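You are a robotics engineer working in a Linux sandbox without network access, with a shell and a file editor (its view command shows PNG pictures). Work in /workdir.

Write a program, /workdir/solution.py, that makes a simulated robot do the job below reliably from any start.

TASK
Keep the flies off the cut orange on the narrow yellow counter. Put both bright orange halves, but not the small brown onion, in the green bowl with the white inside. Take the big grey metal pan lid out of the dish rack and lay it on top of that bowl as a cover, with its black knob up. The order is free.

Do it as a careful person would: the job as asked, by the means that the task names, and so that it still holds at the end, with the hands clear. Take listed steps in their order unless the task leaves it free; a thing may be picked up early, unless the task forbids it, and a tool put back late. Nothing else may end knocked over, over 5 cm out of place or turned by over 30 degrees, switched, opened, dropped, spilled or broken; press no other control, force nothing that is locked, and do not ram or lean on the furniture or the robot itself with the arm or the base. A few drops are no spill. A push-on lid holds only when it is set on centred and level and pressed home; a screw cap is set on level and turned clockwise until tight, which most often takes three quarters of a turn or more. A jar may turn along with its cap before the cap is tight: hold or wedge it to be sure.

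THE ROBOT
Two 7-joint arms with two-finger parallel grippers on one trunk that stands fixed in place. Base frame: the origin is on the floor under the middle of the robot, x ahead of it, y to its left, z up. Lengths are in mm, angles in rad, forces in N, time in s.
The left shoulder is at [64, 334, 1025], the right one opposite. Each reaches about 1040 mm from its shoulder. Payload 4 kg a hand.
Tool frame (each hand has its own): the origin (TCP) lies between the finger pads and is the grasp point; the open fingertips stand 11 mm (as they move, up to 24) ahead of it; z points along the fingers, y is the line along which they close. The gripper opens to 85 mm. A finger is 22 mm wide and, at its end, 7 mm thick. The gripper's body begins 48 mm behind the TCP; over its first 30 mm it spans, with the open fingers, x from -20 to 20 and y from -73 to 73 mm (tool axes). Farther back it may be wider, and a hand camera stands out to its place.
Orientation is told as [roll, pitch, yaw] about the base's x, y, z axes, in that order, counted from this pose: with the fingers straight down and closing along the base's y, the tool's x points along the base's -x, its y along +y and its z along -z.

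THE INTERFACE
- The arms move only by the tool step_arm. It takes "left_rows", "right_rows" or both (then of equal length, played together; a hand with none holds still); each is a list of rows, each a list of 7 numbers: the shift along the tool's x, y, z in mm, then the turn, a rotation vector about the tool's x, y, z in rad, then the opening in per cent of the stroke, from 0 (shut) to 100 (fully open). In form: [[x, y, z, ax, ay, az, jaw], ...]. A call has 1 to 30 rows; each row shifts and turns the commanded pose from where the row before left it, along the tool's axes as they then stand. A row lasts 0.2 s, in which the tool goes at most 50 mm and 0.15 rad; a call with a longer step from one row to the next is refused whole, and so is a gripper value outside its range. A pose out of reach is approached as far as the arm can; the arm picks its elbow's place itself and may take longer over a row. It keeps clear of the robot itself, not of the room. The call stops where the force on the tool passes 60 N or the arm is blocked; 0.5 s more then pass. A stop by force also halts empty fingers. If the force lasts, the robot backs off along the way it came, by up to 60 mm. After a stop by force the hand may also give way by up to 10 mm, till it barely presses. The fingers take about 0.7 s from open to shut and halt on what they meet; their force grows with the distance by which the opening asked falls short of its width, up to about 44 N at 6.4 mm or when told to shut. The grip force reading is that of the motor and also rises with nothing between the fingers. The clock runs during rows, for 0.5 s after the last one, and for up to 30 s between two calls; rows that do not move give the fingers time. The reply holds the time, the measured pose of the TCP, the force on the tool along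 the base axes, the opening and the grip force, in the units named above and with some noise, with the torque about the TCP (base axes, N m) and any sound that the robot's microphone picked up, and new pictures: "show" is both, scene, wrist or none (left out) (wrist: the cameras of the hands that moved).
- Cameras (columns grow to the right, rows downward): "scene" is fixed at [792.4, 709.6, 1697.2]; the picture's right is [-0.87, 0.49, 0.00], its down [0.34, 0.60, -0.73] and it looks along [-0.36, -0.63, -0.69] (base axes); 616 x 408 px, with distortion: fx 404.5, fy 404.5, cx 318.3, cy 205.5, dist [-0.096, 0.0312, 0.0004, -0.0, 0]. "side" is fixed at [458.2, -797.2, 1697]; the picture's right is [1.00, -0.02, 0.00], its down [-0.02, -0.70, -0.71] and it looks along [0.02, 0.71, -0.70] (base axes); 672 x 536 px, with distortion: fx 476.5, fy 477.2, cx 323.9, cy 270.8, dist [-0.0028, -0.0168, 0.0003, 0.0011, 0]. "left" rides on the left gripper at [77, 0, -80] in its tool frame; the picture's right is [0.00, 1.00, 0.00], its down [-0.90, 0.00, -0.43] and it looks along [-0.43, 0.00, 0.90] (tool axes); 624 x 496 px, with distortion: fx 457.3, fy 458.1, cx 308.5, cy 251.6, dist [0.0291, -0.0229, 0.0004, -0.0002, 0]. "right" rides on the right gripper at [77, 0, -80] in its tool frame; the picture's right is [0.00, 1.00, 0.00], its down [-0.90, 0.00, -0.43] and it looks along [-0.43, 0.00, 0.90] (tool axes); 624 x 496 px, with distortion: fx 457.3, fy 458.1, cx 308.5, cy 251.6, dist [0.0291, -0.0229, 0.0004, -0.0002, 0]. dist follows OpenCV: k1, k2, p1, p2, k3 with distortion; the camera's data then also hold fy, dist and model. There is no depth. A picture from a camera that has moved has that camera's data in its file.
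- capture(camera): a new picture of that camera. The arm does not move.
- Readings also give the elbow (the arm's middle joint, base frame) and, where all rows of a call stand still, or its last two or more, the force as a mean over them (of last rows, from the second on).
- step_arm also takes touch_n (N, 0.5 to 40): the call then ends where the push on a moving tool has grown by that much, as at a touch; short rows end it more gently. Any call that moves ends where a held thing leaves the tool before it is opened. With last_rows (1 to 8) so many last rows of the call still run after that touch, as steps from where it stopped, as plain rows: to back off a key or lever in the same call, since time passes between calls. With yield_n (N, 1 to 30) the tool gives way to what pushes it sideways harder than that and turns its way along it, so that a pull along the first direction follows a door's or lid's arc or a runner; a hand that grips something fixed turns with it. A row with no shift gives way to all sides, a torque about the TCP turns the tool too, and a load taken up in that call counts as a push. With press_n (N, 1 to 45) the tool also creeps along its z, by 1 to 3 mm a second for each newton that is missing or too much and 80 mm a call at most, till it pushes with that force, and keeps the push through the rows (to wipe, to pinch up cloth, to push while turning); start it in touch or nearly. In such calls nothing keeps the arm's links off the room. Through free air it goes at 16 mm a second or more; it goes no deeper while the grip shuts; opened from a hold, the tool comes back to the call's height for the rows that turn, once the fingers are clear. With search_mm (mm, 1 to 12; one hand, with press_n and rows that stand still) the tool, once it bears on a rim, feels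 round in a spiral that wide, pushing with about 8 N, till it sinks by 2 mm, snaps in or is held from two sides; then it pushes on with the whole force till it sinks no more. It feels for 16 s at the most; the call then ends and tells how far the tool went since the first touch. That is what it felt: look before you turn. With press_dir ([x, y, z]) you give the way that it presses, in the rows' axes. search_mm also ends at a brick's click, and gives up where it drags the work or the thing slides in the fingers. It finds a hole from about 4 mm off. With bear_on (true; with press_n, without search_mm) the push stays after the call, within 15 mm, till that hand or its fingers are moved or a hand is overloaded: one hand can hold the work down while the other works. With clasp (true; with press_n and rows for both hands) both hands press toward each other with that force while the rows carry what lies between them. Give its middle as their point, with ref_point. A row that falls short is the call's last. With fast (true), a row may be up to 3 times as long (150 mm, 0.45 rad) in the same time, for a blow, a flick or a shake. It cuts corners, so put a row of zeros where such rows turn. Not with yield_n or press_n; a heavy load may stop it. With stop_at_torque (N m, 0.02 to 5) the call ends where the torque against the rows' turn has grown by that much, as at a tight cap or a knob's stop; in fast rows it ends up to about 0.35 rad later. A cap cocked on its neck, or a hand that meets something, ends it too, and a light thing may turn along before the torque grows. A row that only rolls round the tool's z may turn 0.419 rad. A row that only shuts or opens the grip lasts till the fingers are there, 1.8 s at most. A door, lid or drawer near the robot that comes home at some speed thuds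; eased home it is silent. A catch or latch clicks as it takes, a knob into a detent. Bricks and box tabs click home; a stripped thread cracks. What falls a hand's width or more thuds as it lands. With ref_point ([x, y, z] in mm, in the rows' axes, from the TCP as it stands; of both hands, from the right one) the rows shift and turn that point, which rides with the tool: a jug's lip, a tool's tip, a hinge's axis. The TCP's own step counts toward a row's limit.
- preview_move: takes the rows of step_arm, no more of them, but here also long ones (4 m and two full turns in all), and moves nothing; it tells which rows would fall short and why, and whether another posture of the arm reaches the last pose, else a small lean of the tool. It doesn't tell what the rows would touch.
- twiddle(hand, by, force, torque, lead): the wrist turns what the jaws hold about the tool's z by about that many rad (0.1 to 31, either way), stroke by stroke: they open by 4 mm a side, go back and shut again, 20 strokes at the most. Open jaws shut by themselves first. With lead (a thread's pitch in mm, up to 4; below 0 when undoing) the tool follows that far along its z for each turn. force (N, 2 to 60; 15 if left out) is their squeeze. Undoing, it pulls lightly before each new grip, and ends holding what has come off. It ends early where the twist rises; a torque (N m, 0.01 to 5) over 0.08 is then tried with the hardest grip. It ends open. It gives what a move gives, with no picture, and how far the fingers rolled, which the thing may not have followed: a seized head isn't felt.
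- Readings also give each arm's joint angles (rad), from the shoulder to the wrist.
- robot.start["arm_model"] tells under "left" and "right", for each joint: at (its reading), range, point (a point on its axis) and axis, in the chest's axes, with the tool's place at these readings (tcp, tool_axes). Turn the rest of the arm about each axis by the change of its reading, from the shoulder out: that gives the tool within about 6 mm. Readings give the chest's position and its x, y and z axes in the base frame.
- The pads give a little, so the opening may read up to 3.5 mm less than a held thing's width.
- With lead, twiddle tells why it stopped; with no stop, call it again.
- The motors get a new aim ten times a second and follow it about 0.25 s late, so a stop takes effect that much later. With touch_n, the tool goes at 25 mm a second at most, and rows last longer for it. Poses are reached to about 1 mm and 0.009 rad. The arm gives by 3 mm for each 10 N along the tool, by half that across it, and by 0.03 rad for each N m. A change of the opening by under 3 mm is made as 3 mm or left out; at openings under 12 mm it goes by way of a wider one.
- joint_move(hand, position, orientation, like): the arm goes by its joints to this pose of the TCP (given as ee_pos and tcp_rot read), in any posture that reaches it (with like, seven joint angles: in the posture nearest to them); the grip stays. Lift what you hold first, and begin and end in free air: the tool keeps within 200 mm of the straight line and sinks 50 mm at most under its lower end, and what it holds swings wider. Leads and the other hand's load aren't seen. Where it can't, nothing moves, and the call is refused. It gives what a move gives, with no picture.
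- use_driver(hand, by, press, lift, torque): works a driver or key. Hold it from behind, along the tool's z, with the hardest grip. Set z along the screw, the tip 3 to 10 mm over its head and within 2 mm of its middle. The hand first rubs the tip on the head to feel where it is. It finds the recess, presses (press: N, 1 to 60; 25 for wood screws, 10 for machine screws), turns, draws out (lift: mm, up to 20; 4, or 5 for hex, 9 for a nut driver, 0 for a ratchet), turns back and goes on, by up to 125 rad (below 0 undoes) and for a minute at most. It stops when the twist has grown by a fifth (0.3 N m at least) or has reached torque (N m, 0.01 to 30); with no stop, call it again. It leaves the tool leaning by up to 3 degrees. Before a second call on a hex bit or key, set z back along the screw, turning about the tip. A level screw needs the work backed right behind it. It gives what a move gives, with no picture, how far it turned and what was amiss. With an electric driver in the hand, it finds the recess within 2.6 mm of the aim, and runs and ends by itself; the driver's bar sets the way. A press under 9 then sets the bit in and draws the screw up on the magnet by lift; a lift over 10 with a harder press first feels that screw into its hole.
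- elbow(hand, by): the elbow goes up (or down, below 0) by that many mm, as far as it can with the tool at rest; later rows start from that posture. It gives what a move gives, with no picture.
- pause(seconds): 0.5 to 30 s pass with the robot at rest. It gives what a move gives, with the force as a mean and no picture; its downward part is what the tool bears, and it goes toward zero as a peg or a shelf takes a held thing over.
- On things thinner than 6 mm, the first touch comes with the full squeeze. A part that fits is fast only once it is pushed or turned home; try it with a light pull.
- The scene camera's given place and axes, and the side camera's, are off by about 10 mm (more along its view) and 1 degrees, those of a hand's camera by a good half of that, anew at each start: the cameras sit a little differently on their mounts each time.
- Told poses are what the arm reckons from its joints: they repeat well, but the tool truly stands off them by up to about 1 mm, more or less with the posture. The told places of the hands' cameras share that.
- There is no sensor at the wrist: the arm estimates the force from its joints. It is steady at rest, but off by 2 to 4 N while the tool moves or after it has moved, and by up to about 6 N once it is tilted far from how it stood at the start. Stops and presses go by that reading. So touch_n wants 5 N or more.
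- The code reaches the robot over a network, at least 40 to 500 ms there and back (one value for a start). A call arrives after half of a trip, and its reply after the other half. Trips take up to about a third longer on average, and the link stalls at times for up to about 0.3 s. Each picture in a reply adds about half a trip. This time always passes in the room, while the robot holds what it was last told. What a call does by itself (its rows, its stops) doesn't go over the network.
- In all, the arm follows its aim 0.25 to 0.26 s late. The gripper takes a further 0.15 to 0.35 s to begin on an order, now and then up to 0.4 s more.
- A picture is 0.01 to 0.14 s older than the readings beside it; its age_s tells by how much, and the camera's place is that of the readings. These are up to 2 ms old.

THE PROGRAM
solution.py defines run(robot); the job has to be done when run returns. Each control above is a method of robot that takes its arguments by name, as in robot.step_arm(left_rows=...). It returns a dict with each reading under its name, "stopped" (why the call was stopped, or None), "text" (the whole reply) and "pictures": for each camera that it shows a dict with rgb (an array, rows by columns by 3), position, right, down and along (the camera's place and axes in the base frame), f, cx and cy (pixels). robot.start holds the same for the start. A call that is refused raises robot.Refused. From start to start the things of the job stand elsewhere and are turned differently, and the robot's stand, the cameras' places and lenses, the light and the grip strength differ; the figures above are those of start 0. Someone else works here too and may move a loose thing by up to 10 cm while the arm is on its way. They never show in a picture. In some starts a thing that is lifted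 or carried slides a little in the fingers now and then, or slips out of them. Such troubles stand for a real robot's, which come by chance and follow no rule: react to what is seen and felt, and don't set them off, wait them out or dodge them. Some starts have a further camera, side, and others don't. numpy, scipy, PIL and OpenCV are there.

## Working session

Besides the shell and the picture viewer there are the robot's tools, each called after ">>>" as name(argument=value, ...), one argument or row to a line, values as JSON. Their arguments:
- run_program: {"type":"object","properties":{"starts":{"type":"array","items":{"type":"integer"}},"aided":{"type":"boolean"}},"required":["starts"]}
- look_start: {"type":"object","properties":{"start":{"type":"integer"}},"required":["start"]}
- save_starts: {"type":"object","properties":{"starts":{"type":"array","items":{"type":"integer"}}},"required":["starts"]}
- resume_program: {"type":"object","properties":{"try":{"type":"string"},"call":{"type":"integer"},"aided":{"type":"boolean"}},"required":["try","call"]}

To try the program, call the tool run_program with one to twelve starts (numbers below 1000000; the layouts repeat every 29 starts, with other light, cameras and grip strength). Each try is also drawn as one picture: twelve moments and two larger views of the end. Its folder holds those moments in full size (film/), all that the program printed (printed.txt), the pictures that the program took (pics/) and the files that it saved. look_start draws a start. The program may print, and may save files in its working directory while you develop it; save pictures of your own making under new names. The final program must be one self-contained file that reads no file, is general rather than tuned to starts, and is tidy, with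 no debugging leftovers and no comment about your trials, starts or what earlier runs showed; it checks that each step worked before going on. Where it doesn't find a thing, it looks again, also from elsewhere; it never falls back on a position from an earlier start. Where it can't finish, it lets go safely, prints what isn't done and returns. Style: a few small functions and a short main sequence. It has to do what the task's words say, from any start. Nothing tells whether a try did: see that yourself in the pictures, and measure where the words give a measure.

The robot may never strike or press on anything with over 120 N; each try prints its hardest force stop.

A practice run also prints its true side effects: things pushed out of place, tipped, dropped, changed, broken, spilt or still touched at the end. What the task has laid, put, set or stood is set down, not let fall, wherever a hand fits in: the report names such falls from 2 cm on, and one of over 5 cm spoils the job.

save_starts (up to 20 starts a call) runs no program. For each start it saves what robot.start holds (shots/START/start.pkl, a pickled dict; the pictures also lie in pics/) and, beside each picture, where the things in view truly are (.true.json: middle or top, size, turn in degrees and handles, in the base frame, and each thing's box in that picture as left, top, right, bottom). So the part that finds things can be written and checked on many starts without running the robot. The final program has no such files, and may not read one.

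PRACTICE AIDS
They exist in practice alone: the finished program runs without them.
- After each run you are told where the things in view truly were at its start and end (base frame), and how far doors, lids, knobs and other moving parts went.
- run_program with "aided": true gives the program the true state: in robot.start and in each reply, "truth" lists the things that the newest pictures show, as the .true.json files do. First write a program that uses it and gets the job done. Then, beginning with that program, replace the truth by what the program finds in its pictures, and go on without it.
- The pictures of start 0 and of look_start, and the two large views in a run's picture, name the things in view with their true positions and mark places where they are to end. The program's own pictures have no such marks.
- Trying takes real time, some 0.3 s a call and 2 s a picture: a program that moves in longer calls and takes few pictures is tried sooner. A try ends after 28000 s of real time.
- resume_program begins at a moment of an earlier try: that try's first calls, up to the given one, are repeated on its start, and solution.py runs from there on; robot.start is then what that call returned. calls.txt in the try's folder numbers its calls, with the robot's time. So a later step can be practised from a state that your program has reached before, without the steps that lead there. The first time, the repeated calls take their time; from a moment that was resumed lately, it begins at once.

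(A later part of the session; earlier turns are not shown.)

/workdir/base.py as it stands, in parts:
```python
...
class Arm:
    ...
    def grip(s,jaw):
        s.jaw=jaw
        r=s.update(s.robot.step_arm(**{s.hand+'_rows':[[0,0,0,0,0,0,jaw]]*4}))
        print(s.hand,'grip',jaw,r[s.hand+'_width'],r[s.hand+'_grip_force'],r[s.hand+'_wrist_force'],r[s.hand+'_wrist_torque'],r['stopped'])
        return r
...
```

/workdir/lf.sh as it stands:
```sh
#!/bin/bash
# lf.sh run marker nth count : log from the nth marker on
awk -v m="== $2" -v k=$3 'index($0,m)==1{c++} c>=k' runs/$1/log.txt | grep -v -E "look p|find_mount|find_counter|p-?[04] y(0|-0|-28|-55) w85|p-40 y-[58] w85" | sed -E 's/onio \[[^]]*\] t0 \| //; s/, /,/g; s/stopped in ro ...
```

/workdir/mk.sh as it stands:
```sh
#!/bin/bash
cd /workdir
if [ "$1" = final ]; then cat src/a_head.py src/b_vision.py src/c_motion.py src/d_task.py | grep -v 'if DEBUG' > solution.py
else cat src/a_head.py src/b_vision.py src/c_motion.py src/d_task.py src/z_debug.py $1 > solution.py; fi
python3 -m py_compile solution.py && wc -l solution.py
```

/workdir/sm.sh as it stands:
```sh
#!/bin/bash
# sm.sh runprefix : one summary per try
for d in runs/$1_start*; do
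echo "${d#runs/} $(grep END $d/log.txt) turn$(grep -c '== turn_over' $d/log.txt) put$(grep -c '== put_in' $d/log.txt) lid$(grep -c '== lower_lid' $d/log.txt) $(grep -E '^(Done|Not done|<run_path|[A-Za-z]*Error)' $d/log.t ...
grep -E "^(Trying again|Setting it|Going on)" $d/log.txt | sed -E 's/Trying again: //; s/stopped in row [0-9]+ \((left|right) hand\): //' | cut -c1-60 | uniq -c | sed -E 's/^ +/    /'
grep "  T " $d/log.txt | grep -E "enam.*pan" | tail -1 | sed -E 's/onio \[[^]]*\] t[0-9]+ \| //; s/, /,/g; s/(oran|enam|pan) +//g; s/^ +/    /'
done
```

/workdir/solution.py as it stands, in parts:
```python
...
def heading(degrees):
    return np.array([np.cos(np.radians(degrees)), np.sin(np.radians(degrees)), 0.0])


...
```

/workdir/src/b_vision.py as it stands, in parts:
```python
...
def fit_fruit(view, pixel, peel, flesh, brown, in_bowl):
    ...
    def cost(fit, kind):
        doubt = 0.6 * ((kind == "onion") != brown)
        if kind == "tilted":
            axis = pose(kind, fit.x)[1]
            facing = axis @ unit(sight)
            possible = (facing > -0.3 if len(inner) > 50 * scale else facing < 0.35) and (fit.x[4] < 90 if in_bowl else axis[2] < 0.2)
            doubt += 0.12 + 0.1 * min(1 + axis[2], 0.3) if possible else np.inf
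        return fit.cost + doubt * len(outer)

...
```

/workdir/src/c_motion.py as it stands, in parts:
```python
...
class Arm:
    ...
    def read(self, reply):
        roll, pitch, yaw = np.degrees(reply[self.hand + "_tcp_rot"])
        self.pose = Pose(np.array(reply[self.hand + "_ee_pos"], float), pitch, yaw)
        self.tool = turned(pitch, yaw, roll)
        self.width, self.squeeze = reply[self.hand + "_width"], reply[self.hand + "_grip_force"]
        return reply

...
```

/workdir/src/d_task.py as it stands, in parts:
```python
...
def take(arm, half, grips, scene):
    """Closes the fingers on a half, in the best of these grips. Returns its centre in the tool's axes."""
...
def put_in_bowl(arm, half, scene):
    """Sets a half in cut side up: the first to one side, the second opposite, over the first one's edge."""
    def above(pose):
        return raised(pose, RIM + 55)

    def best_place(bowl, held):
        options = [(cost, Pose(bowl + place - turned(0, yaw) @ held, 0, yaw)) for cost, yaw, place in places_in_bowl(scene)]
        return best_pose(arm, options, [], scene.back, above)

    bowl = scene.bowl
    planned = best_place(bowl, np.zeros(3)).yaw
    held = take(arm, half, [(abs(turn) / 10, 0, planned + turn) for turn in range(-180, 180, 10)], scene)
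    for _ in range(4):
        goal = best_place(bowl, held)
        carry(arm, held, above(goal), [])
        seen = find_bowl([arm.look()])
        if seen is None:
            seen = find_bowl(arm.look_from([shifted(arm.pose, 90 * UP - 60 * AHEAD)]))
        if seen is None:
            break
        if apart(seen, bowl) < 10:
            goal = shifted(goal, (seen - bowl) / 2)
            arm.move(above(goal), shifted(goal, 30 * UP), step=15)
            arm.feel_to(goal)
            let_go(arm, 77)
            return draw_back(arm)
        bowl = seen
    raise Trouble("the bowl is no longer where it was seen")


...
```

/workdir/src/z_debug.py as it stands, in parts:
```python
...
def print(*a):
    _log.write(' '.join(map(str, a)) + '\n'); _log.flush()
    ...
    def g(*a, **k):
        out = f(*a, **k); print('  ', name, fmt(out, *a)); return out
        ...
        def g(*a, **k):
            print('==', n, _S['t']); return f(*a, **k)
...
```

```bash
cd /workdir && cat > slips.py <<'E'
import re,glob,sys
for d in sum([sorted(glob.glob(f'runs/{a}_*')) for a in sys.argv[1:]],[]):
    L=open(d+'/log.txt').read().split('\n'); phase=''; lastT=''; grip=''; gt=0
    for i,l in enumerate(L):
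        if l.startswith('=='): phase=l.split()[1][:4]
        m=re.match(r' r +(\d+)t? +\[(.*?)\] p(\S+) y(\S+) w(\S+)/(\d+) g(\S+) .* t(\d+) ?(.*)',l)
        if m and m[1]=='3' and int(m[6])<70: grip=f'[{m[2]}] p{m[3]} w{m[5]}/{m[6]} g{m[7]}'; gt=int(m[8])
        def halves(s): return [h for h in re.findall(r'oran (\[.*?\] t\d+)',s)]
        if m and 'left the tool' in m[9]:
            after=next(x for x in L[i+4:] if x.startswith('     T') and len(halves(x))==2)
            new=[h for h in halves(after) if h not in halves(lastT)]
            print(d[5:].replace('start',''),phase,grip,'->',f"+{int(m[8])-gt}s {m[9].split()[3] if len(m[9].split())>3 else ''}/{m[1]} [{m[2]}] p{m[3]}",*[n.replace(', ',',') for n in new])
        if l.startswith('Trying again: the fingers closed'):
            T=[x for x in L[:i] if x.startswith('     T')]
            print(d[5:].replace('start',''),'   nothing',phase,grip.split(' w')[0],*[h.replace(', ',',') for h in halves(T[-1])])
        if l.startswith('     T'): lastT=l
E
python3 slips.py 020 023 025
```

```text
020_1 put_ [552,-496,936] p-0 w63.9/64 g1.3 -> +0s 3/3 [552,-496,936] p-0 [559,-490,915] t170
020_1    nothing put_ [552,-496,936] p-0 [553,-494,917] t151 [513,-618,914] t0
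020_1    nothing put_ [560,-486,937] p0 [637,-539,914] t180 [513,-618,914] t0
020_3 turn [542,-626,916] p-42 w66.0/61 g15.8 -> +2s 6/30 [552,-614,952] p-21 [541,-612,914] t0
020_5 turn [511,-456,918] p-42 w66.3/64 g12.1 -> +4s 13/30 [549,-456,951] p0 [545,-414,914] t0
020_5 put_ [583,-503,938] p-0 w67.3/64 g15.1 -> +4s 13/18 [575,-353,1010] p0 [572,-398,915] t164
020_7 put_ [628,-467,938] p-0 w67.6/64 g15.3 -> +3s 9/18 [616,-374,1010] p-0 [617,-419,914] t180
020_7 put_ [616,-420,938] p0 w68.8/64 g15.9 -> +2s 7/16 [612,-382,1009] p0 [613,-422,915] t164
020_7 put_ [626,-490,939] p0 w69.2/64 g18.9 -> +3s 12/22 [600,-341,1008] p0 [608,-374,914] t180
023_10    nothing turn [536,-85,967] p0 [542,-94,921] t180 [601,-117,930] t125
023_10 turn [586,-110,947] p-0 w68.8/64 g15.5 -> +9s 12/16 [578,-386,959] p39 [590,-372,915] t164
023_10 put_ [591,-368,937] p0 w68.0/64 g14.3 -> +2s 9/19 [574,-277,1010] p0 [588,-324,914] t180
023_16 turn [562,-496,917] p-42 w66.4/61 g17.2 -> +2s 5/19 [571,-487,952] p-29 [567,-508,914] t0
023_16 turn [565,-504,916] p-42 w68.0/64 g13.0 -> +3s 10/29 [601,-466,951] p0 [575,-456,914] t0
023_16 turn [574,-455,917] p-42 w68.0/64 g12.3 -> +3s 6/28 [591,-448,950] p-19 [576,-455,914] t0
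023_19 turn [562,-282,917] p-35 w66.6/61 g15.4 -> +2s 6/27 [568,-280,951] p-14 [572,-285,914] t0
023_9 turn [587,-692,917] p-42 w67.1/64 g14.4 -> +3s 5/22 [588,-692,999] p-42 [593,-689,914] t0
023_9 turn [590,-692,916] p-42 w67.1/64 g14.8 -> +5s 18/22 [619,-514,1032] p35 [567,-510,914] t180
025_20    nothing put_ [617,-449,938] p-0 [597,-148,922] t164 [618,-444,916] t158
025_21 put_ [562,-436,936] p0 w58.9/61 g0.3 -> +0s 3/3 [562,-436,936] p0 [568,-429,915] t164
025_21    nothing put_ [562,-436,936] p0 [563,-435,918] t143 [510,-551,914] t0
025_21 put_ [565,-431,938] p-0 w66.9/64 g13.9 -> +3s 13/23 [570,-269,1011] p-0 [564,-325,914] t180
025_21 put_ [565,-324,939] p0 w67.8/64 g17.6 -> +3s 10/17 [570,-220,1009] p-0 [566,-254,914] t180
025_21 put_ [566,-534,938] p0 w67.8/64 g18.5 -> +4s 18/30 [552,-270,1010] p-0 [554,-305,914] t180
025_23 put_ [573,-503,936] p0 w64.0/64 g0.5 -> +0s 3/3 [573,-503,936] p0 [566,-510,915] t170
025_23    nothing put_ [573,-503,936] p0 [554,-229,921] t178 [572,-506,917] t151
025_24 turn [623,-577,917] p-42 w65.7/61 g15.8 -> +4s 13/19 [596,-527,951] p26 [602,-512,914] t0
025_24 turn [598,-505,918] p-42 w65.3/61 g15.5 -> +5s 13/19 [589,-506,951] p21 [590,-475,914] t0
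025_25 put_ [560,-276,940] p-0 w64.8/64 g1.0 -> +0s 3/3 [560,-276,940] p-0 [563,-274,915] t164
025_25    nothing put_ [560,-276,940] p-0 [562,-274,916] t160 [596,-374,914] t0
025_25    nothing put_ [559,-277,937] p0 [562,-276,917] t154 [596,-374,914] t0
025_25 put_ [568,-270,936] p0 w68.8/64 g18.6 -> +2s 6/13 [567,-247,1010] p0 [569,-264,915] t164
025_25 turn [592,-369,916] p-42 w67.7/64 g13.7 -> +2s 4/19 [591,-361,951] p-31 [598,-376,914] t0
025_44 put_ [625,-291,938] p-0 w69.2/64 g16.4 -> +2s 6/13 [628,-267,1010] p-0 [626,-286,914] t180
025_57 turn [586,-518,917] p-42 w67.1/64 g15.2 -> +2s 4/31 [586,-519,987] p-42 [592,-514,914] t0
025_57 turn [590,-520,917] p-42 w67.5/64 g15.1 -> +2s 5/29 [590,-520,998] p-41 [592,-509,914] t0
025_57 turn [588,-515,918] p-42 w65.5/61 g20.1 -> +2s 5/29 [588,-515,1009] p-42 [594,-505,914] t0
025_57 turn [591,-510,917] p-42 w67.1/64 g14.8 -> +2s 5/30 [591,-510,999] p-42 [592,-510,914] t0
```

```bash
cd /workdir && cat > grips.py <<'E'
import re,glob,sys,numpy as np
# at each pitch-0 grip: truth of the half before, the estimate of the close look, the hand's place, the outcome
for d in sum([sorted(glob.glob(f'runs/{a}_*')) for a in sys.argv[1:]],[]):
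    L=open(d+'/log.txt').read().split('\n')
    H=lambda s:[(np.array(eval(a)),int(b)) for a,b in re.findall(r'oran (\[.*?\]) t(\d+)',s)]
    lastT=''
    for i,l in enumerate(L):
        if l.startswith('     T') and H(l): lastT=l
        if 'look' in l and '_take' in l:
            R=[x for x in L[i:i+9] if x.startswith(' r ')]
            if len(R)<2 or 't [' not in R[0]: continue
            m=re.match(r' r +\d+t +(\[.*?\]) p(\S+) y(\S+)',R[0]); p=np.array(eval(m[1])); y=np.radians(float(m[3]))
            if abs(float(m[2]))>5: continue
            T=L[i+1] if L[i+1].startswith('     T') and H(L[i+1]) else lastT
            c,t=min(H(T),key=lambda h:np.linalg.norm(h[0][:2]-p[:2]))
            if t<150: continue
            e=(p-c)[:2]; g=re.search(r'w(\S+)/\d+ g(\S+)',R[1])
            ff=next(x for x in L[i:i+4] if 'find_fruit' in x)
            side=e@[-np.sin(y),np.cos(y)]; along=e@[np.cos(y),np.sin(y)]
            if np.hypot(*e)<25 and (float(g[2])<8 or abs(side)>3.5 or abs(along)>5): print(d[5:].replace('start',''),l.split()[1][:3],f't{t} side {side:.0f} along {along:.0f} z{p[2]} w{g[1]} g{g[2]} est',ff.split('find_fruit')[1].split('|')[0].replace(', ',','),c)
            else: print('ok',f'{side:.1f} {along:.1f}',file=sys.stderr)
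E
python3 grips.py 020 023 025 2>v/ok.txt; awk '{s+=$2;a+=$3;s2+=$2*$2;a2+=$3*$3} END{print NR, s/NR, a/NR, sqrt(s2/NR), sqrt(a2/NR)}' v/ok.txt
```

```text
020_1 p08 t164 side -5 along 1 z936 w63.9 g1.3 est  h [554,-491,915] t164 s1.18  [ 555 -491  915]
020_1 p12 t180 side -0 along -1 z937 w63.9 g0.1 est  h [560,-486,914] t178 s1.18 [ 561 -487  914]
020_13 p08 t164 side 8 along 1 z936 w67.6 g11.7 est  h [623,-385,915] t164 s1.18  [ 623 -386  915]
020_4 p17 t164 side 5 along -2 z936 w67.9 g14.7 est  h [574,-344,916] t164 s1.18 [ 574 -344  915]
020_7 p08 t164 side 4 along -2 z937 w67.6 g15.3 est  h [626,-471,915] t164 s1.18 [ 626 -471  915]
020_7 p16 t164 side -5 along 1 z936 w67.6 g12.5 est  h [613,-423,915] t164 s1.18 [ 613 -422  915]
023_10 p08 t164 side -6 along 2 z936 w68.0 g14.3 est  h [563,-296,915] t164 s1.18  [ 563 -294  915]
023_10 p33 t178 side 0 along 0 z967 w64.0 g0.1 est  h [537,-85,938] t179 s1.18  [536 -85 936]
023_10 p50 t164 side 4 along -1 z936 w68.0 g14.3 est  h [591,-372,915] t164 s1.18 [ 590 -372  915]
023_10 p71 t151 side -1 along -8 z948 w69.2 g16.1 est  h [592,-121,925] t152 s1.18 [ 591 -121  924]
023_11 p08 t164 side 1 along 5 z936 w69.2 g13.2 est  h [574,-319,915] t164 s1.18  [ 573 -318  915]
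023_12 p21 t164 side 5 along 3 z937 w67.0 g11.3 est  h [567,-539,915] t164 s1.18 [ 567 -539  915]
023_14 p08 t164 side 6 along -3 z936 w67.7 g12.0 est  h [618,-287,915] t164 s1.18  [ 617 -289  915]
023_18 p08 t164 side 6 along -1 z935 w67.7 g14.1 est  h [578,-415,915] t164 s1.18 [ 577 -415  915]
023_19 p16 t164 side -4 along 2 z936 w68.0 g10.8 est  h [571,-300,915] t164 s1.18  [ 571 -300  915]
023_8 p08 t164 side 4 along -5 z936 w67.3 g10.5 est  h [575,-360,915] t164 s1.18 [ 576 -360  915]
023_8 p17 t164 side -5 along 1 z938 w67.3 g14.0 est  h [564,-541,915] t164 s1.18 [ 565 -541  915]
025_20 p08 t164 side 4 along -1 z936 w68.1 g10.9 est  h [622,-303,915] t164 s1.18  [ 621 -301  915]
025_20 p17 t164 side -6 along 4 z937 w64.9 g1.6 est  h [621,-445,915] t164 s1.18 [ 621 -443  915]
025_21 p12 t164 side -5 along -1 z935 w64.6 g2.8 est  h [565,-433,915] t165 s1.18  [ 566 -433  915]
025_21 p16 t164 side -4 along 0 z937 w66.9 g13.9 est  h [568,-428,915] t164 s1.18  [ 568 -429  915]
025_23 p17 t164 side 3 along -1 z936 w64.0 g0.5 est  h [570,-508,915] t163 s1.18  [ 571 -507  915]
025_24 p08 t164 side -4 along 1 z938 w67.3 g11.4 est  h [570,-448,915] t164 s1.18  [ 571 -449  915]
025_25 p08 t164 side -5 along 1 z936 w64.8 g1.0 est  h [564,-273,915] t164 s1.18  [ 564 -273  915]
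025_25 p12 t164 side -5 along -1 z936 w64.3 g1.0 est  h [562,-274,915] t164 s1.18  [ 563 -274  915]
025_44 p25 t164 side 6 along -3 z935 w68.0 g12.6 est  h [622,-328,915] t165 s1.18 [ 620 -329  915]
57 0.305263 0.0315789 1.39145 1.66386
```

```bash
cd /workdir && python3 - <<'E'
p='src/d_task.py'; s=open(p).read()
old='''    held = take(arm, half, [(abs(turn) / 10, 0, planned + turn) for turn in range(-180, 180, 10)], scene)
'''
new='''    grips = [(abs(yaw - planned) / 10 + 50 * abs(half.axis @ heading(yaw + 90)), 0, yaw)
             for yaw in planned + np.arange(-180, 180, 10)]  # a half that leans toward a finger would tip
    held = take(arm, half, grips, scene)
'''
assert old in s; s=s.replace(old,new)
open(p,'w').write(s)
E
./mk.sh final; grep -n -i -E "debug|trial|start[0-9]|pickle|open\(" solution.py; python3 -m pyflakes solution.py 2>&1 | head; for n in $(grep -oE "^[A-Z_, ]+ =" solution.py | tr -d '=,'); do c=$(grep -cw $n solution.py); [ $c -lt 2 ] && echo unused $n; done; awk 'length>125{print FILENAME": "NR": "length}' solution.py; sed -n 76,82p solution.py
```

```text
923 solution.py
python3.13: No module named pyflakes
solution.py: 340: 134

def shifted(pose, by):
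    return pose._replace(pos=pose.pos + by)


def raised(pose, z):
    return pose._replace(pos=at_height(pose.pos, z))
```

```bash
cd /workdir && python3 - <<'E'
p='src/b_vision.py'; s=open(p).read()
old='''            possible = (facing > -0.3 if len(inner) > 50 * scale else facing < 0.35) and (fit.x[4] < 90 if in_bowl else axis[2] < 0.2)
            doubt += 0.12 + 0.1 * min(1 + axis[2], 0.3) if possible else np.inf
'''
new='''            shows_right = facing > -0.3 if len(inner) > 50 * scale else facing < 0.35
            can_rest = fit.x[4] < 90 if in_bowl else axis[2] < 0.2
            doubt += 0.12 + 0.1 * min(1 + axis[2], 0.3) if shows_right and can_rest else np.inf
'''
assert old in s; s=s.replace(old,new)
if s.startswith('# ---'): s='\n\n'+s
open(p,'w').write(s)
E
./mk.sh final; grep -n -B3 -A2 "^# -----" solution.py | head -40; cp solution.py final_v1.py
```

```text
926 solution.py
87-    return shifted(pose, -by * turned(pose.pitch, pose.yaw)[:, 2])
88-
89-
90:# ---------------------------------------------------------------- seeing
91-
92-class View:
--
391-    return kept
392-
393-
394:# ---------------------------------------------------------------- moving
395-
396-# The open hand as balls: x, y, z in the tool's axes, and the radius.
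--
584-    arm.home()
585-
586-
587:# ---------------------------------------------------------------- the orange
588-
589-SURVEY = [Pose(np.array([505.0, -130.0, 1170.0]), 0, 0), Pose(np.array([510.0, -370.0, 1170.0]), 0, -28),
--
776-    raise Trouble("the halves are not both in the bowl")
777-
778-
779:# ---------------------------------------------------------------- the lid
780-
781-RACK_AXIS = np.array([-np.cos(np.radians(15)), 0.0, -np.sin(np.radians(15))])
```

>>> run_program(
  starts=[101,205,312,418,523,637,741,856,962,1077],
)

```text
start 101: the program ran to its end; ended at 296 s after 164 calls; force stops 0; side effects: none; picture: runs/026_start101/film.png
truly, at the start (base frame, mm): orange half middle [595.0, -438.0, 914.0], turned 1.0 degrees; enamel bowl middle [622.0, -91.0, 925.0], turned 74.0 degrees; orange half middle [691.0, -384.0, 914.0], turned 82.0 degrees; pan lid middle [655.0, 415.0, 1030.0], turned 180.0 degrees; onion middle [613.0, -609.0, 921.0], turned 0.0 degrees
truly, at the end (base frame, mm): orange half middle [644.0, -67.0, 934.0], turned -34.0 degrees; enamel bowl middle [623.0, -90.0, 925.0], turned 74.0 degrees; orange half middle [601.0, -115.0, 923.0], turned -84.0 degrees; pan lid middle [622.0, -93.0, 979.0], turned 168.0 degrees; left hutch door middle [776.0, -353.0, 1199.0], slid to 0.0 (shut 0.0, open 500.0); salad bowl middle [755.0, 195.0, 1002.0], turned 0.0 degrees; onion middle [613.0, -609.0, 921.0], turned 0.0 degrees
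truly, parts that move: left hutch door slides from 0 (shut) to 500 (open) mm: 0 at the start, 0 to 0 on the way, 0 at the end; right hutch door slides from 0 (shut) to 500 (open) mm: 0 at the start, 0 to 0 on the way, 0 at the end; counter drawer slides from 0 (shut) to 312 (open) mm: 45 at the start, 45 to 45 on the way, 45 at the end
Trying again: the half is no longer where it was seen
Done: both halves are in the bowl, under the lid.

start 205: the program ran to its end; ended at 252 s after 148 calls; force stops 0; side effects: none; picture: runs/026_start205/film.png
truly, at the start (base frame, mm): orange half middle [617.0, -333.0, 914.0], turned 151.0 degrees; enamel bowl middle [587.0, -74.0, 925.0], turned 131.0 degrees; orange half middle [628.0, -521.0, 914.0], turned -42.0 degrees; pan lid middle [605.0, 465.0, 1030.0], turned 180.0 degrees; onion middle [563.0, -636.0, 921.0], turned 0.0 degrees; dish soap bottle middle [735.0, 88.0, 1026.0], turned 0.0 degrees; salad bowl middle [705.0, 245.0, 1002.0], turned 0.0 degrees
truly, at the end (base frame, mm): orange half middle [609.0, -99.0, 923.0], turned -113.0 degrees; enamel bowl middle [587.0, -74.0, 925.0], turned 131.0 degrees; orange half middle [566.0, -50.0, 934.0], turned 34.0 degrees; pan lid middle [590.0, -73.0, 978.0], turned 172.0 degrees; left hutch door middle [726.0, -303.0, 1199.0], slid to 0.0 (shut 0.0, open 500.0); salad bowl middle [705.0, 245.0, 1002.0], turned 0.0 degrees; mixing bowl middle [705.0, 245.0, 962.0], turned 0.0 degrees; onion middle [563.0, -636.0, 921.0], turned 0.0 degrees
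truly, parts that move: left hutch door slides from 0 (shut) to 500 (open) mm: 0 at the start, 0 to 0 on the way, 0 at the end; right hutch door slides from 0 (shut) to 500 (open) mm: 0 at the start, 0 to 0 on the way, 0 at the end; counter drawer slides from 0 (shut) to 312 (open) mm: 45 at the start, 45 to 45 on the way, 45 at the end
Done: both halves are in the bowl, under the lid.

start 312: the program ran to its end; ended at 293 s after 155 calls; force stops 0; side effects: none; picture: runs/026_start312/film.png
truly, at the start (base frame, mm): orange half middle [527.0, -690.0, 914.0], turned -164.0 degrees; enamel bowl middle [536.0, -139.0, 925.0], turned -77.0 degrees; orange half middle [631.0, -696.0, 914.0], turned 108.0 degrees; pan lid middle [605.0, 365.0, 1030.0], turned 180.0 degrees; dish soap bottle middle [735.0, -12.0, 1026.0], turned 0.0 degrees; salad bowl middle [705.0, 145.0, 1002.0], turned 0.0 degrees; mixing bowl middle [705.0, 145.0, 962.0], turned 0.0 degrees; left hutch door middle [726.0, -403.0, 1199.0], slid to 0.0 (shut 0.0, open 500.0)
truly, at the end (base frame, mm): orange half middle [556.0, -114.0, 923.0], turned -158.0 degrees; enamel bowl middle [535.0, -140.0, 925.0], turned -77.0 degrees; orange half middle [515.0, -165.0, 935.0], turned -118.0 degrees; pan lid middle [536.0, -137.0, 978.0], turned 161.0 degrees; left hutch door middle [726.0, -403.0, 1199.0], slid to 0.0 (shut 0.0, open 500.0); salad bowl middle [705.0, 145.0, 1002.0], turned 0.0 degrees; mixing bowl middle [705.0, 145.0, 962.0], turned 0.0 degrees
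truly, parts that move: left hutch door slides from 0 (shut) to 500 (open) mm: 0 at the start, 0 to 0 on the way, 0 at the end; counter drawer slides from 0 (shut) to 312 (open) mm: 45 at the start, 45 to 45 on the way, 45 at the end; right hutch door slides from 0 (shut) to 500 (open) mm: 0 at the start, 0 to 0 on the way, 0 at the end
Trying again: no place to look from is in reach
Done: both halves are in the bowl, under the lid.

start 418: the program ran to its end; ended at 246 s after 147 calls; force stops 0; side effects: none; picture: runs/026_start418/film.png
truly, at the start (base frame, mm): orange half middle [525.0, -426.0, 914.0], turned 50.0 degrees; enamel bowl middle [542.0, -129.0, 925.0], turned -97.0 degrees; orange half middle [584.0, -579.0, 914.0], turned 151.0 degrees; pan lid middle [605.0, 365.0, 1030.0], turned 180.0 degrees; dish soap bottle middle [735.0, -12.0, 1026.0], turned 0.0 degrees; salad bowl middle [705.0, 145.0, 1002.0], turned 0.0 degrees; mixing bowl middle [705.0, 145.0, 962.0], turned 0.0 degrees; left hutch door middle [726.0, -403.0, 1199.0], slid to 0.0 (shut 0.0, open 500.0)
truly, at the end (base frame, mm): orange half middle [565.0, -153.0, 923.0], turned -52.0 degrees; enamel bowl middle [542.0, -129.0, 925.0], turned -97.0 degrees; orange half middle [519.0, -107.0, 935.0], turned 169.0 degrees; pan lid middle [542.0, -132.0, 979.0], turned 161.0 degrees; left hutch door middle [726.0, -403.0, 1199.0], slid to 0.0 (shut 0.0, open 500.0); salad bowl middle [705.0, 145.0, 1002.0], turned 0.0 degrees; mixing bowl middle [705.0, 145.0, 962.0], turned 0.0 degrees
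truly, parts that move: left hutch door slides from 0 (shut) to 500 (open) mm: 0 at the start, 0 to 0 on the way, 0 at the end; counter drawer slides from 0 (shut) to 312 (open) mm: 45 at the start, 45 to 45 on the way, 45 at the end; right hutch door slides from 0 (shut) to 500 (open) mm: 0 at the start, 0 to 0 on the way, 0 at the end
Done: both halves are in the bowl, under the lid.

start 523: the program ran to its end; ended at 426 s after 231 calls; force stops 0; side effects: none; picture: runs/026_start523/film.png
truly, at the start (base frame, mm): orange half middle [513.0, -618.0, 914.0], turned -5.0 degrees; enamel bowl middle [569.0, -256.0, 925.0], turned -154.0 degrees; orange half middle [629.0, -582.0, 914.0], turned 54.0 degrees; pan lid middle [605.0, 365.0, 1030.0], turned 180.0 degrees; dish soap bottle middle [735.0, -12.0, 1026.0], turned 0.0 degrees; salad bowl middle [705.0, 145.0, 1002.0], turned 0.0 degrees; left hutch door middle [726.0, -403.0, 1199.0], slid to 0.0 (shut 0.0, open 500.0); mixing bowl middle [705.0, 145.0, 962.0], turned 0.0 degrees
truly, at the end (base frame, mm): orange half middle [547.0, -228.0, 936.0], turned 30.0 degrees; enamel bowl middle [567.0, -253.0, 925.0], turned -154.0 degrees; orange half middle [590.0, -276.0, 923.0], turned -53.0 degrees; pan lid middle [565.0, -251.0, 978.0], turned 158.0 degrees; left hutch door middle [726.0, -403.0, 1199.0], slid to 0.0 (shut 0.0, open 500.0); salad bowl middle [705.0, 145.0, 1002.0], turned 0.0 degrees; mixing bowl middle [705.0, 145.0, 962.0], turned 0.0 degrees
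truly, parts that move: left hutch door slides from 0 (shut) to 500 (open) mm: 0 at the start, 0 to 0 on the way, 0 at the end; right hutch door slides from 0 (shut) to 500 (open) mm: 0 at the start, 0 to 0 on the way, 0 at the end; counter drawer slides from 0 (shut) to 312 (open) mm: 45 at the start, 45 to 45 on the way, 45 at the end
Trying again: stopped in row 5 (right hand): the held thing left the tool; the commanded pose is now the measured one
Trying again: stopped in row 6 (right hand): the held thing left the tool; the commanded pose is now the measured one
Trying again: stopped in row 6 (right hand): the held thing left the tool; the commanded pose is now the measured one
Trying again: stopped in row 9 (right hand): the held thing left the tool; the commanded pose is now the measured one
Done: both halves are in the bowl, under the lid.

start 637: the program ran to its end; ended at 431 s after 226 calls; force stops 0; side effects: none; picture: runs/026_start637/film.png
truly, at the start (base frame, mm): orange half middle [550.0, -474.0, 914.0], turned 14.0 degrees; enamel bowl middle [587.0, -325.0, 925.0], turned 92.0 degrees; orange half middle [693.0, -550.0, 914.0], turned 78.0 degrees; pan lid middle [655.0, 465.0, 1030.0], turned 180.0 degrees; left hutch door middle [776.0, -303.0, 1199.0], slid to 0.0 (shut 0.0, open 500.0)
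truly, at the end (base frame, mm): orange half middle [607.0, -349.0, 923.0], turned 14.0 degrees; enamel bowl middle [586.0, -324.0, 925.0], turned 92.0 degrees; orange half middle [569.0, -297.0, 934.0], turned -39.0 degrees; pan lid middle [582.0, -323.0, 979.0], turned 153.0 degrees; left hutch door middle [776.0, -303.0, 1199.0], slid to 0.0 (shut 0.0, open 500.0); salad bowl middle [755.0, 245.0, 1002.0], turned 0.0 degrees; mixing bowl middle [755.0, 245.0, 962.0], turned 0.0 degrees
truly, parts that move: left hutch door slides from 0 (shut) to 500 (open) mm: 0 at the start, 0 to 0 on the way, 0 at the end; right hutch door slides from 0 (shut) to 500 (open) mm: 0 at the start, 0 to 0 on the way, 0 at the end; counter drawer slides from 0 (shut) to 312 (open) mm: 45 at the start, 45 to 45 on the way, 45 at the end
Trying again: stopped in row 5 (right hand): the held thing left the tool; the commanded pose is now the measured one
Trying again: no pose with room for the hand is in reach
Done: both halves are in the bowl, under the lid.

start 741: the program ran to its end; ended at 540 s after 287 calls; force stops 0; side effects: none; picture: runs/026_start741/film.png
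truly, at the start (base frame, mm): orange half middle [630.0, -366.0, 914.0], turned 152.0 degrees; enamel bowl middle [610.0, -106.0, 925.0], turned 12.0 degrees; orange half middle [565.0, -501.0, 914.0], turned 153.0 degrees; pan lid middle [655.0, 415.0, 1030.0], turned 180.0 degrees; onion middle [613.0, -614.0, 921.0], turned 0.0 degrees
truly, at the end (base frame, mm): orange half middle [581.0, -93.0, 936.0], turned -89.0 degrees; enamel bowl middle [610.0, -106.0, 925.0], turned 12.0 degrees; orange half middle [640.0, -119.0, 923.0], turned 58.0 degrees; pan lid middle [610.0, -105.0, 978.0], turned 168.0 degrees; left hutch door middle [776.0, -353.0, 1199.0], slid to 0.0 (shut 0.0, open 500.0); salad bowl middle [755.0, 195.0, 1002.0], turned 0.0 degrees; onion middle [613.0, -614.0, 921.0], turned 0.0 degrees
truly, parts that move: left hutch door slides from 0 (shut) to 500 (open) mm: 0 at the start, 0 to 0 on the way, 0 at the end; right hutch door slides from 0 (shut) to 500 (open) mm: 0 at the start, 0 to 0 on the way, 0 at the end; counter drawer slides from 0 (shut) to 312 (open) mm: 45 at the start, 45 to 45 on the way, 45 at the end
Trying again: the fingers closed on nothing
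Trying again: the fingers closed on nothing
Done: both halves are in the bowl, under the lid.

start 856: the program ran to its end; ended at 344 s after 186 calls; force stops 0; side effects: none; picture: runs/026_start856/film.png
truly, at the start (base frame, mm): orange half middle [592.0, -362.0, 914.0], turned 44.0 degrees; enamel bowl middle [630.0, -105.0, 925.0], turned 85.0 degrees; orange half middle [691.0, -450.0, 914.0], turned 178.0 degrees; pan lid middle [655.0, 415.0, 1030.0], turned 180.0 degrees; onion middle [613.0, -510.0, 921.0], turned 0.0 degrees
truly, at the end (base frame, mm): orange half middle [628.0, -138.0, 923.0], turned -39.0 degrees; enamel bowl middle [630.0, -105.0, 925.0], turned 85.0 degrees; orange half middle [627.0, -74.0, 935.0], turned -171.0 degrees; pan lid middle [630.0, -107.0, 978.0], turned 168.0 degrees; left hutch door middle [776.0, -353.0, 1199.0], slid to 0.0 (shut 0.0, open 500.0); onion middle [613.0, -510.0, 921.0], turned 0.0 degrees; salad bowl middle [755.0, 195.0, 1002.0], turned 0.0 degrees
truly, parts that move: left hutch door slides from 0 (shut) to 500 (open) mm: 0 at the start, 0 to 0 on the way, 0 at the end; right hutch door slides from 0 (shut) to 500 (open) mm: 0 at the start, 0 to 0 on the way, 0 at the end; counter drawer slides from 0 (shut) to 312 (open) mm: 45 at the start, 45 to 45 on the way, 45 at the end
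Trying again: the half is no longer where it was seen
Done: both halves are in the bowl, under the lid.

start 962: the program ran to its end; ended at 277 s after 166 calls; force stops 0; side effects: none; picture: runs/026_start962/film.png
truly, at the start (base frame, mm): orange half middle [513.0, -463.0, 914.0], turned 66.0 degrees; enamel bowl middle [593.0, -257.0, 925.0], turned -143.0 degrees; orange half middle [494.0, -595.0, 915.0], turned -82.0 degrees; pan lid middle [605.0, 415.0, 1030.0], turned 180.0 degrees; left hutch door middle [726.0, -353.0, 1199.0], slid to 0.0 (shut 0.0, open 500.0); dish soap bottle middle [735.0, 38.0, 1026.0], turned 0.0 degrees
truly, at the end (base frame, mm): orange half middle [619.0, -278.0, 923.0], turned -123.0 degrees; enamel bowl middle [593.0, -257.0, 925.0], turned -143.0 degrees; orange half middle [568.0, -237.0, 934.0], turned 126.0 degrees; pan lid middle [591.0, -256.0, 979.0], turned 162.0 degrees; left hutch door middle [726.0, -353.0, 1199.0], slid to 0.0 (shut 0.0, open 500.0); salad bowl middle [705.0, 195.0, 1002.0], turned 0.0 degrees; mixing bowl middle [705.0, 195.0, 962.0], turned 0.0 degrees
truly, parts that move: left hutch door slides from 0 (shut) to 500 (open) mm: 0 at the start, 0 to 0 on the way, 0 at the end; counter drawer slides from 0 (shut) to 312 (open) mm: 45 at the start, 45 to 45 on the way, 45 at the end; right hutch door slides from 0 (shut) to 500 (open) mm: 0 at the start, 0 to 0 on the way, 0 at the end
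Trying again: the half is no longer where it was seen
Done: both halves are in the bowl, under the lid.

start 1077: the program ran to its end; ended at 298 s after 153 calls; force stops 0; side effects: none; picture: runs/026_start1077/film.png
truly, at the start (base frame, mm): orange half middle [513.0, -237.0, 914.0], turned -87.0 degrees; enamel bowl middle [570.0, -93.0, 925.0], turned 177.0 degrees; orange half middle [517.0, -384.0, 914.0], turned -27.0 degrees; pan lid middle [605.0, 415.0, 1030.0], turned 180.0 degrees; salad bowl middle [705.0, 195.0, 1002.0], turned 0.0 degrees; dish soap bottle middle [735.0, 38.0, 1026.0], turned 0.0 degrees; left hutch door middle [726.0, -353.0, 1199.0], slid to 0.0 (shut 0.0, open 500.0); mixing bowl middle [705.0, 195.0, 962.0], turned 0.0 degrees
truly, at the end (base frame, mm): orange half middle [589.0, -119.0, 924.0], turned 98.0 degrees; enamel bowl middle [569.0, -92.0, 925.0], turned 178.0 degrees; orange half middle [550.0, -67.0, 935.0], turned -77.0 degrees; pan lid middle [570.0, -94.0, 979.0], turned 165.0 degrees; left hutch door middle [726.0, -353.0, 1199.0], slid to 0.0 (shut 0.0, open 500.0); onion middle [563.0, -511.0, 921.0], turned 0.0 degrees; salad bowl middle [705.0, 195.0, 1002.0], turned 0.0 degrees; mixing bowl middle [705.0, 195.0, 962.0], turned 0.0 degrees
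truly, parts that move: left hutch door slides from 0 (shut) to 500 (open) mm: 0 at the start, 0 to 0 on the way, 0 at the end; counter drawer slides from 0 (shut) to 312 (open) mm: 45 at the start, 45 to 45 on the way, 45 at the end; right hutch door slides from 0 (shut) to 500 (open) mm: 0 at the start, 0 to 0 on the way, 0 at the end
Done: both halves are in the bowl, under the lid.
```

View /workdir/runs/026_start741/film.png

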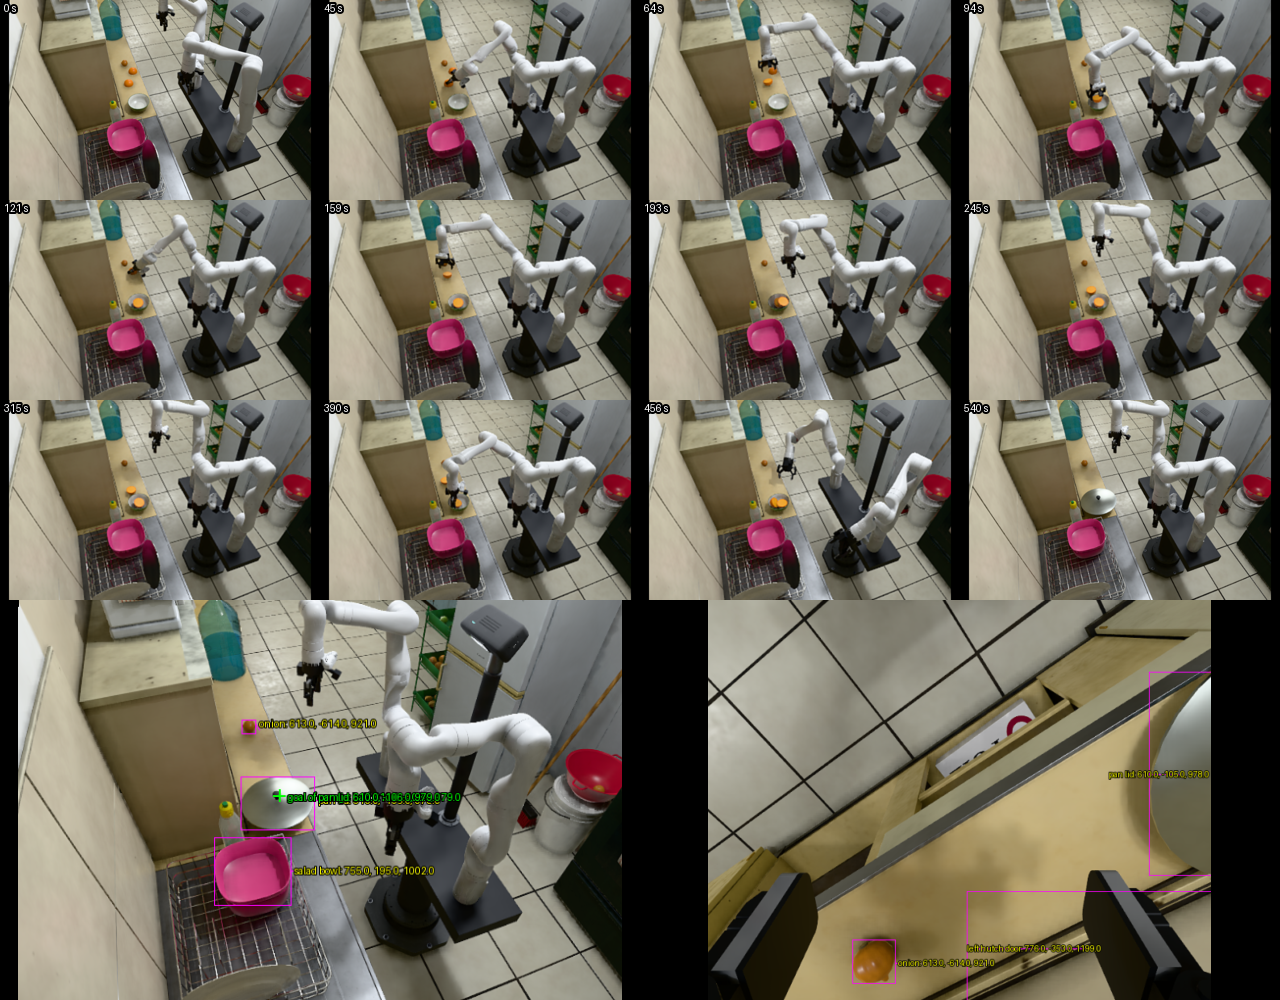

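```bash
cd /workdir && ./mk.sh
```

```text
996 solution.py
```

>>> run_program(
  starts=[741,637],
  aided=true,
)

```text
start 741: the program ran to its end; ended at 578 s after 305 calls; force stops 0; side effects: none; picture: runs/027_start741/film.png
truly, at the start (base frame, mm): orange half middle [630.0, -366.0, 914.0], turned 152.0 degrees; enamel bowl middle [610.0, -106.0, 925.0], turned 12.0 degrees; orange half middle [565.0, -501.0, 914.0], turned 153.0 degrees; pan lid middle [655.0, 415.0, 1030.0], turned 180.0 degrees; onion middle [613.0, -614.0, 921.0], turned 0.0 degrees
truly, at the end (base frame, mm): orange half middle [585.0, -86.0, 934.0], turned -125.0 degrees; enamel bowl middle [610.0, -106.0, 925.0], turned 12.0 degrees; orange half middle [636.0, -127.0, 923.0], turned 42.0 degrees; pan lid middle [611.0, -105.0, 978.0], turned 167.0 degrees; left hutch door middle [776.0, -353.0, 1199.0], slid to 0.0 (shut 0.0, open 500.0); salad bowl middle [755.0, 195.0, 1002.0], turned 0.0 degrees; onion middle [613.0, -614.0, 921.0], turned 0.0 degrees
truly, parts that move: left hutch door slides from 0 (shut) to 500 (open) mm: 0 at the start, 0 to 0 on the way, 0 at the end; right hutch door slides from 0 (shut) to 500 (open) mm: 0 at the start, 0 to 0 on the way, 0 at the end; counter drawer slides from 0 (shut) to 312 (open) mm: 45 at the start, 45 to 45 on the way, 45 at the end

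start 637: the program ran to its end; ended at 306 s after 156 calls; force stops 0; side effects: none; picture: runs/027_start637/film.png
truly, at the start (base frame, mm): orange half middle [550.0, -474.0, 914.0], turned 14.0 degrees; enamel bowl middle [587.0, -325.0, 925.0], turned 92.0 degrees; orange half middle [693.0, -550.0, 914.0], turned 78.0 degrees; pan lid middle [655.0, 465.0, 1030.0], turned 180.0 degrees; left hutch door middle [776.0, -303.0, 1199.0], slid to 0.0 (shut 0.0, open 500.0)
truly, at the end (base frame, mm): orange half middle [603.0, -354.0, 923.0], turned 5.0 degrees; enamel bowl middle [587.0, -325.0, 925.0], turned 92.0 degrees; orange half middle [572.0, -296.0, 935.0], turned -121.0 degrees; pan lid middle [588.0, -328.0, 978.0], turned 154.0 degrees; left hutch door middle [776.0, -303.0, 1199.0], slid to 0.0 (shut 0.0, open 500.0); salad bowl middle [755.0, 245.0, 1002.0], turned 0.0 degrees; mixing bowl middle [755.0, 245.0, 962.0], turned 0.0 degrees
truly, parts that move: left hutch door slides from 0 (shut) to 500 (open) mm: 0 at the start, 0 to 0 on the way, 0 at the end; right hutch door slides from 0 (shut) to 500 (open) mm: 0 at the start, 0 to 0 on the way, 0 at the end; counter drawer slides from 0 (shut) to 312 (open) mm: 45 at the start, 45 to 45 on the way, 45 at the end
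```

```bash
cd /workdir && ./sm.sh 027; ./lf.sh 027_start741 put_in_bowl 1 400 200 | awk '/== watch/{exit} {print}' | grep -E "^==|^  T|find_fruit|t \[|Trying" | sed -E 's/ \| \[6[05]5,[0-9]+,1030\] t105//; s/\[6[01][0-9],-10[0-9],925\] t0 \| //; s/ \| o \[[^]]*\] t0 s[0-9.]+//; s/ F\[.*//; s/find_fruit/ff/; s/ s1\.[0-9]+//g' | awk '/^  T/{t=$0; next} {if(t!=p){print t; p=t} print}' | cut -c1-90 | head -90
```

```text
027_start637 END 305.9 turn2 put2 lid1 Done: both halves are in the bowl, under the lid.
    T [587,-325,925] t0 | [572,-296,935] t177 | [603,-354,923] t155 | [588,-328,978] t0
027_start741 END 578.3 turn7 put4 lid1 Done: both halves are in the bowl, under the lid.
    3 the fingers closed on nothing
    T [610,-106,925] t0 | [585,-86,934] t176 | [636,-127,923] t155 | [611,-105,978] t0
== put_in_bowl 74.8
   ff h [632,-338,916] t165
 r 12t [634,-342,938] p0 y-80 w85.3/85 g0.0
  T [616,-123,953] t164 | [565,-501,914] t0
 r  7t [616,-130,948] p-0 y-80 w68.1/64 g16.7
  T [615,-112,922] t164 | [565,-501,914] t0
   ff h [567,-502,914] t0 | h [618,-112,922] t164
== turn_over 112.0
   ff h [566,-503,914] t0
 r 12t [563,-498,916] p-42 y-60 w85.3/85 g0.0
  T [615,-112,922] t164 | [639,-418,947] t107
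 r  4t [636,-421,934] p65 y-120 w67.1/64 g13.2
  T [615,-112,922] t164 | [625,-446,915] t164
   ff o [615,-615,921] t0 | h [616,-113,927] t163 | h [627,-448,915] t164
== put_in_bowl 150.9
   ff h [625,-448,916] t165
 r 12t [626,-452,937] p0 y-88 w85.3/85 g0.0
  T [593,-93,964] t164 | [615,-112,922] t164
 r  7t [588,-87,976] p0 y142 w68.1/64 g15.3
  T [587,-87,950] t159 | [611,-114,923] t159
   ff h [586,-87,955] t160
   ff h [586,-87,955] t160 | h [617,-112,919] t157
== turn_over 211.8
   ff h [589,-86,953] t154
 r 13t [581,-83,976] p0 y-40 w84.8/85 g0.1
  T [612,-115,922] t164 | [630,-256,987] t179
 r 16t [633,-258,942] p20 y-90 w68.4/64 g15.8
  T [612,-115,922] t164 | [634,-254,914] t180
   ff h [611,-116,928] t164 | h [635,-254,915] t179
== turn_over 249.6
   ff h [611,-118,922] t163 | h [634,-244,920] t137 s0.36
 r 12t [606,-115,948] p0 y-120 w85.3/85 g0.1
  T [609,-114,922] t164 | [634,-254,914] t180
Trying again: the fingers closed on nothing
== recover 266.8
  T [610,-113,922] t164 | [634,-254,914] t180
   ff h [609,-114,926] t165 | h [636,-253,915] t180
== turn_over 287.9
   ff h [607,-116,922] t164
 r 13t [603,-112,948] p0 y-140 w85.3/85 g0.0
  T [608,-111,921] t164 | [634,-254,914] t180
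Trying again: the fingers closed on nothing
== recover 305.5
  T [608,-111,922] t164 | [634,-254,914] t180
   ff h [609,-111,924] t164 | h [636,-254,915] t179
== turn_over 327.4
   ff h [605,-112,923] t164 | h [638,-246,920] t137 s0.15
 r 12t [603,-108,945] p0 y-170 w85.3/85 g0.1
  T [608,-110,923] t157 | [634,-254,914] t180
Trying again: the fingers closed on nothing
== recover 345.1
  T [609,-118,921] t180 | [634,-254,914] t180
   ff h [611,-119,924] t178 | h [636,-254,915] t180
== turn_over 368.1
   ff h [609,-121,922] t179 | h [634,-258,914] t178 s0.59
 r 12t [610,-120,946] p-0 y-100 w85.3/85 g0.0
  T [634,-254,914] t180 | [634,-365,990] t178
 r 16t [633,-368,940] p2 y-105 w68.1/64 g17.1
  T [634,-254,914] t180 | [634,-364,914] t180
   ff o [615,-615,921] t0 | h [637,-365,915] t180 | h [635,-255,915] t180
== put_in_bowl 404.4
   ff h [635,-255,915] t179 | h [643,-381,914] t0 s0.74
 r 13t [635,-256,936] p0 y-30 w84.8/85 g0.1
  T [631,-118,952] t179 | [634,-364,914] t180
 r  6t [633,-119,946] p0 y-30 w68.1/64 g14.5
  T [626,-116,922] t164 | [634,-364,914] t180
   ff o [615,-615,921] t0 | h [637,-365,915] t180 | h [624,-117,929] t165
== put_in_bowl 438.1
   ff h [636,-366,915] t179
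 r 12t [636,-365,936] p0 y-43 w84.8/85 g0.1
  T [587,-84,963] t180 | [626,-116,922] t164
 r  7t [589,-85,957] p0 y-43 w68.1/64 g14.4
  T [591,-91,921] t178 | [643,-129,929] t127
   ff h [589,-91,926] t177 | h [644,-130,936] t119
```

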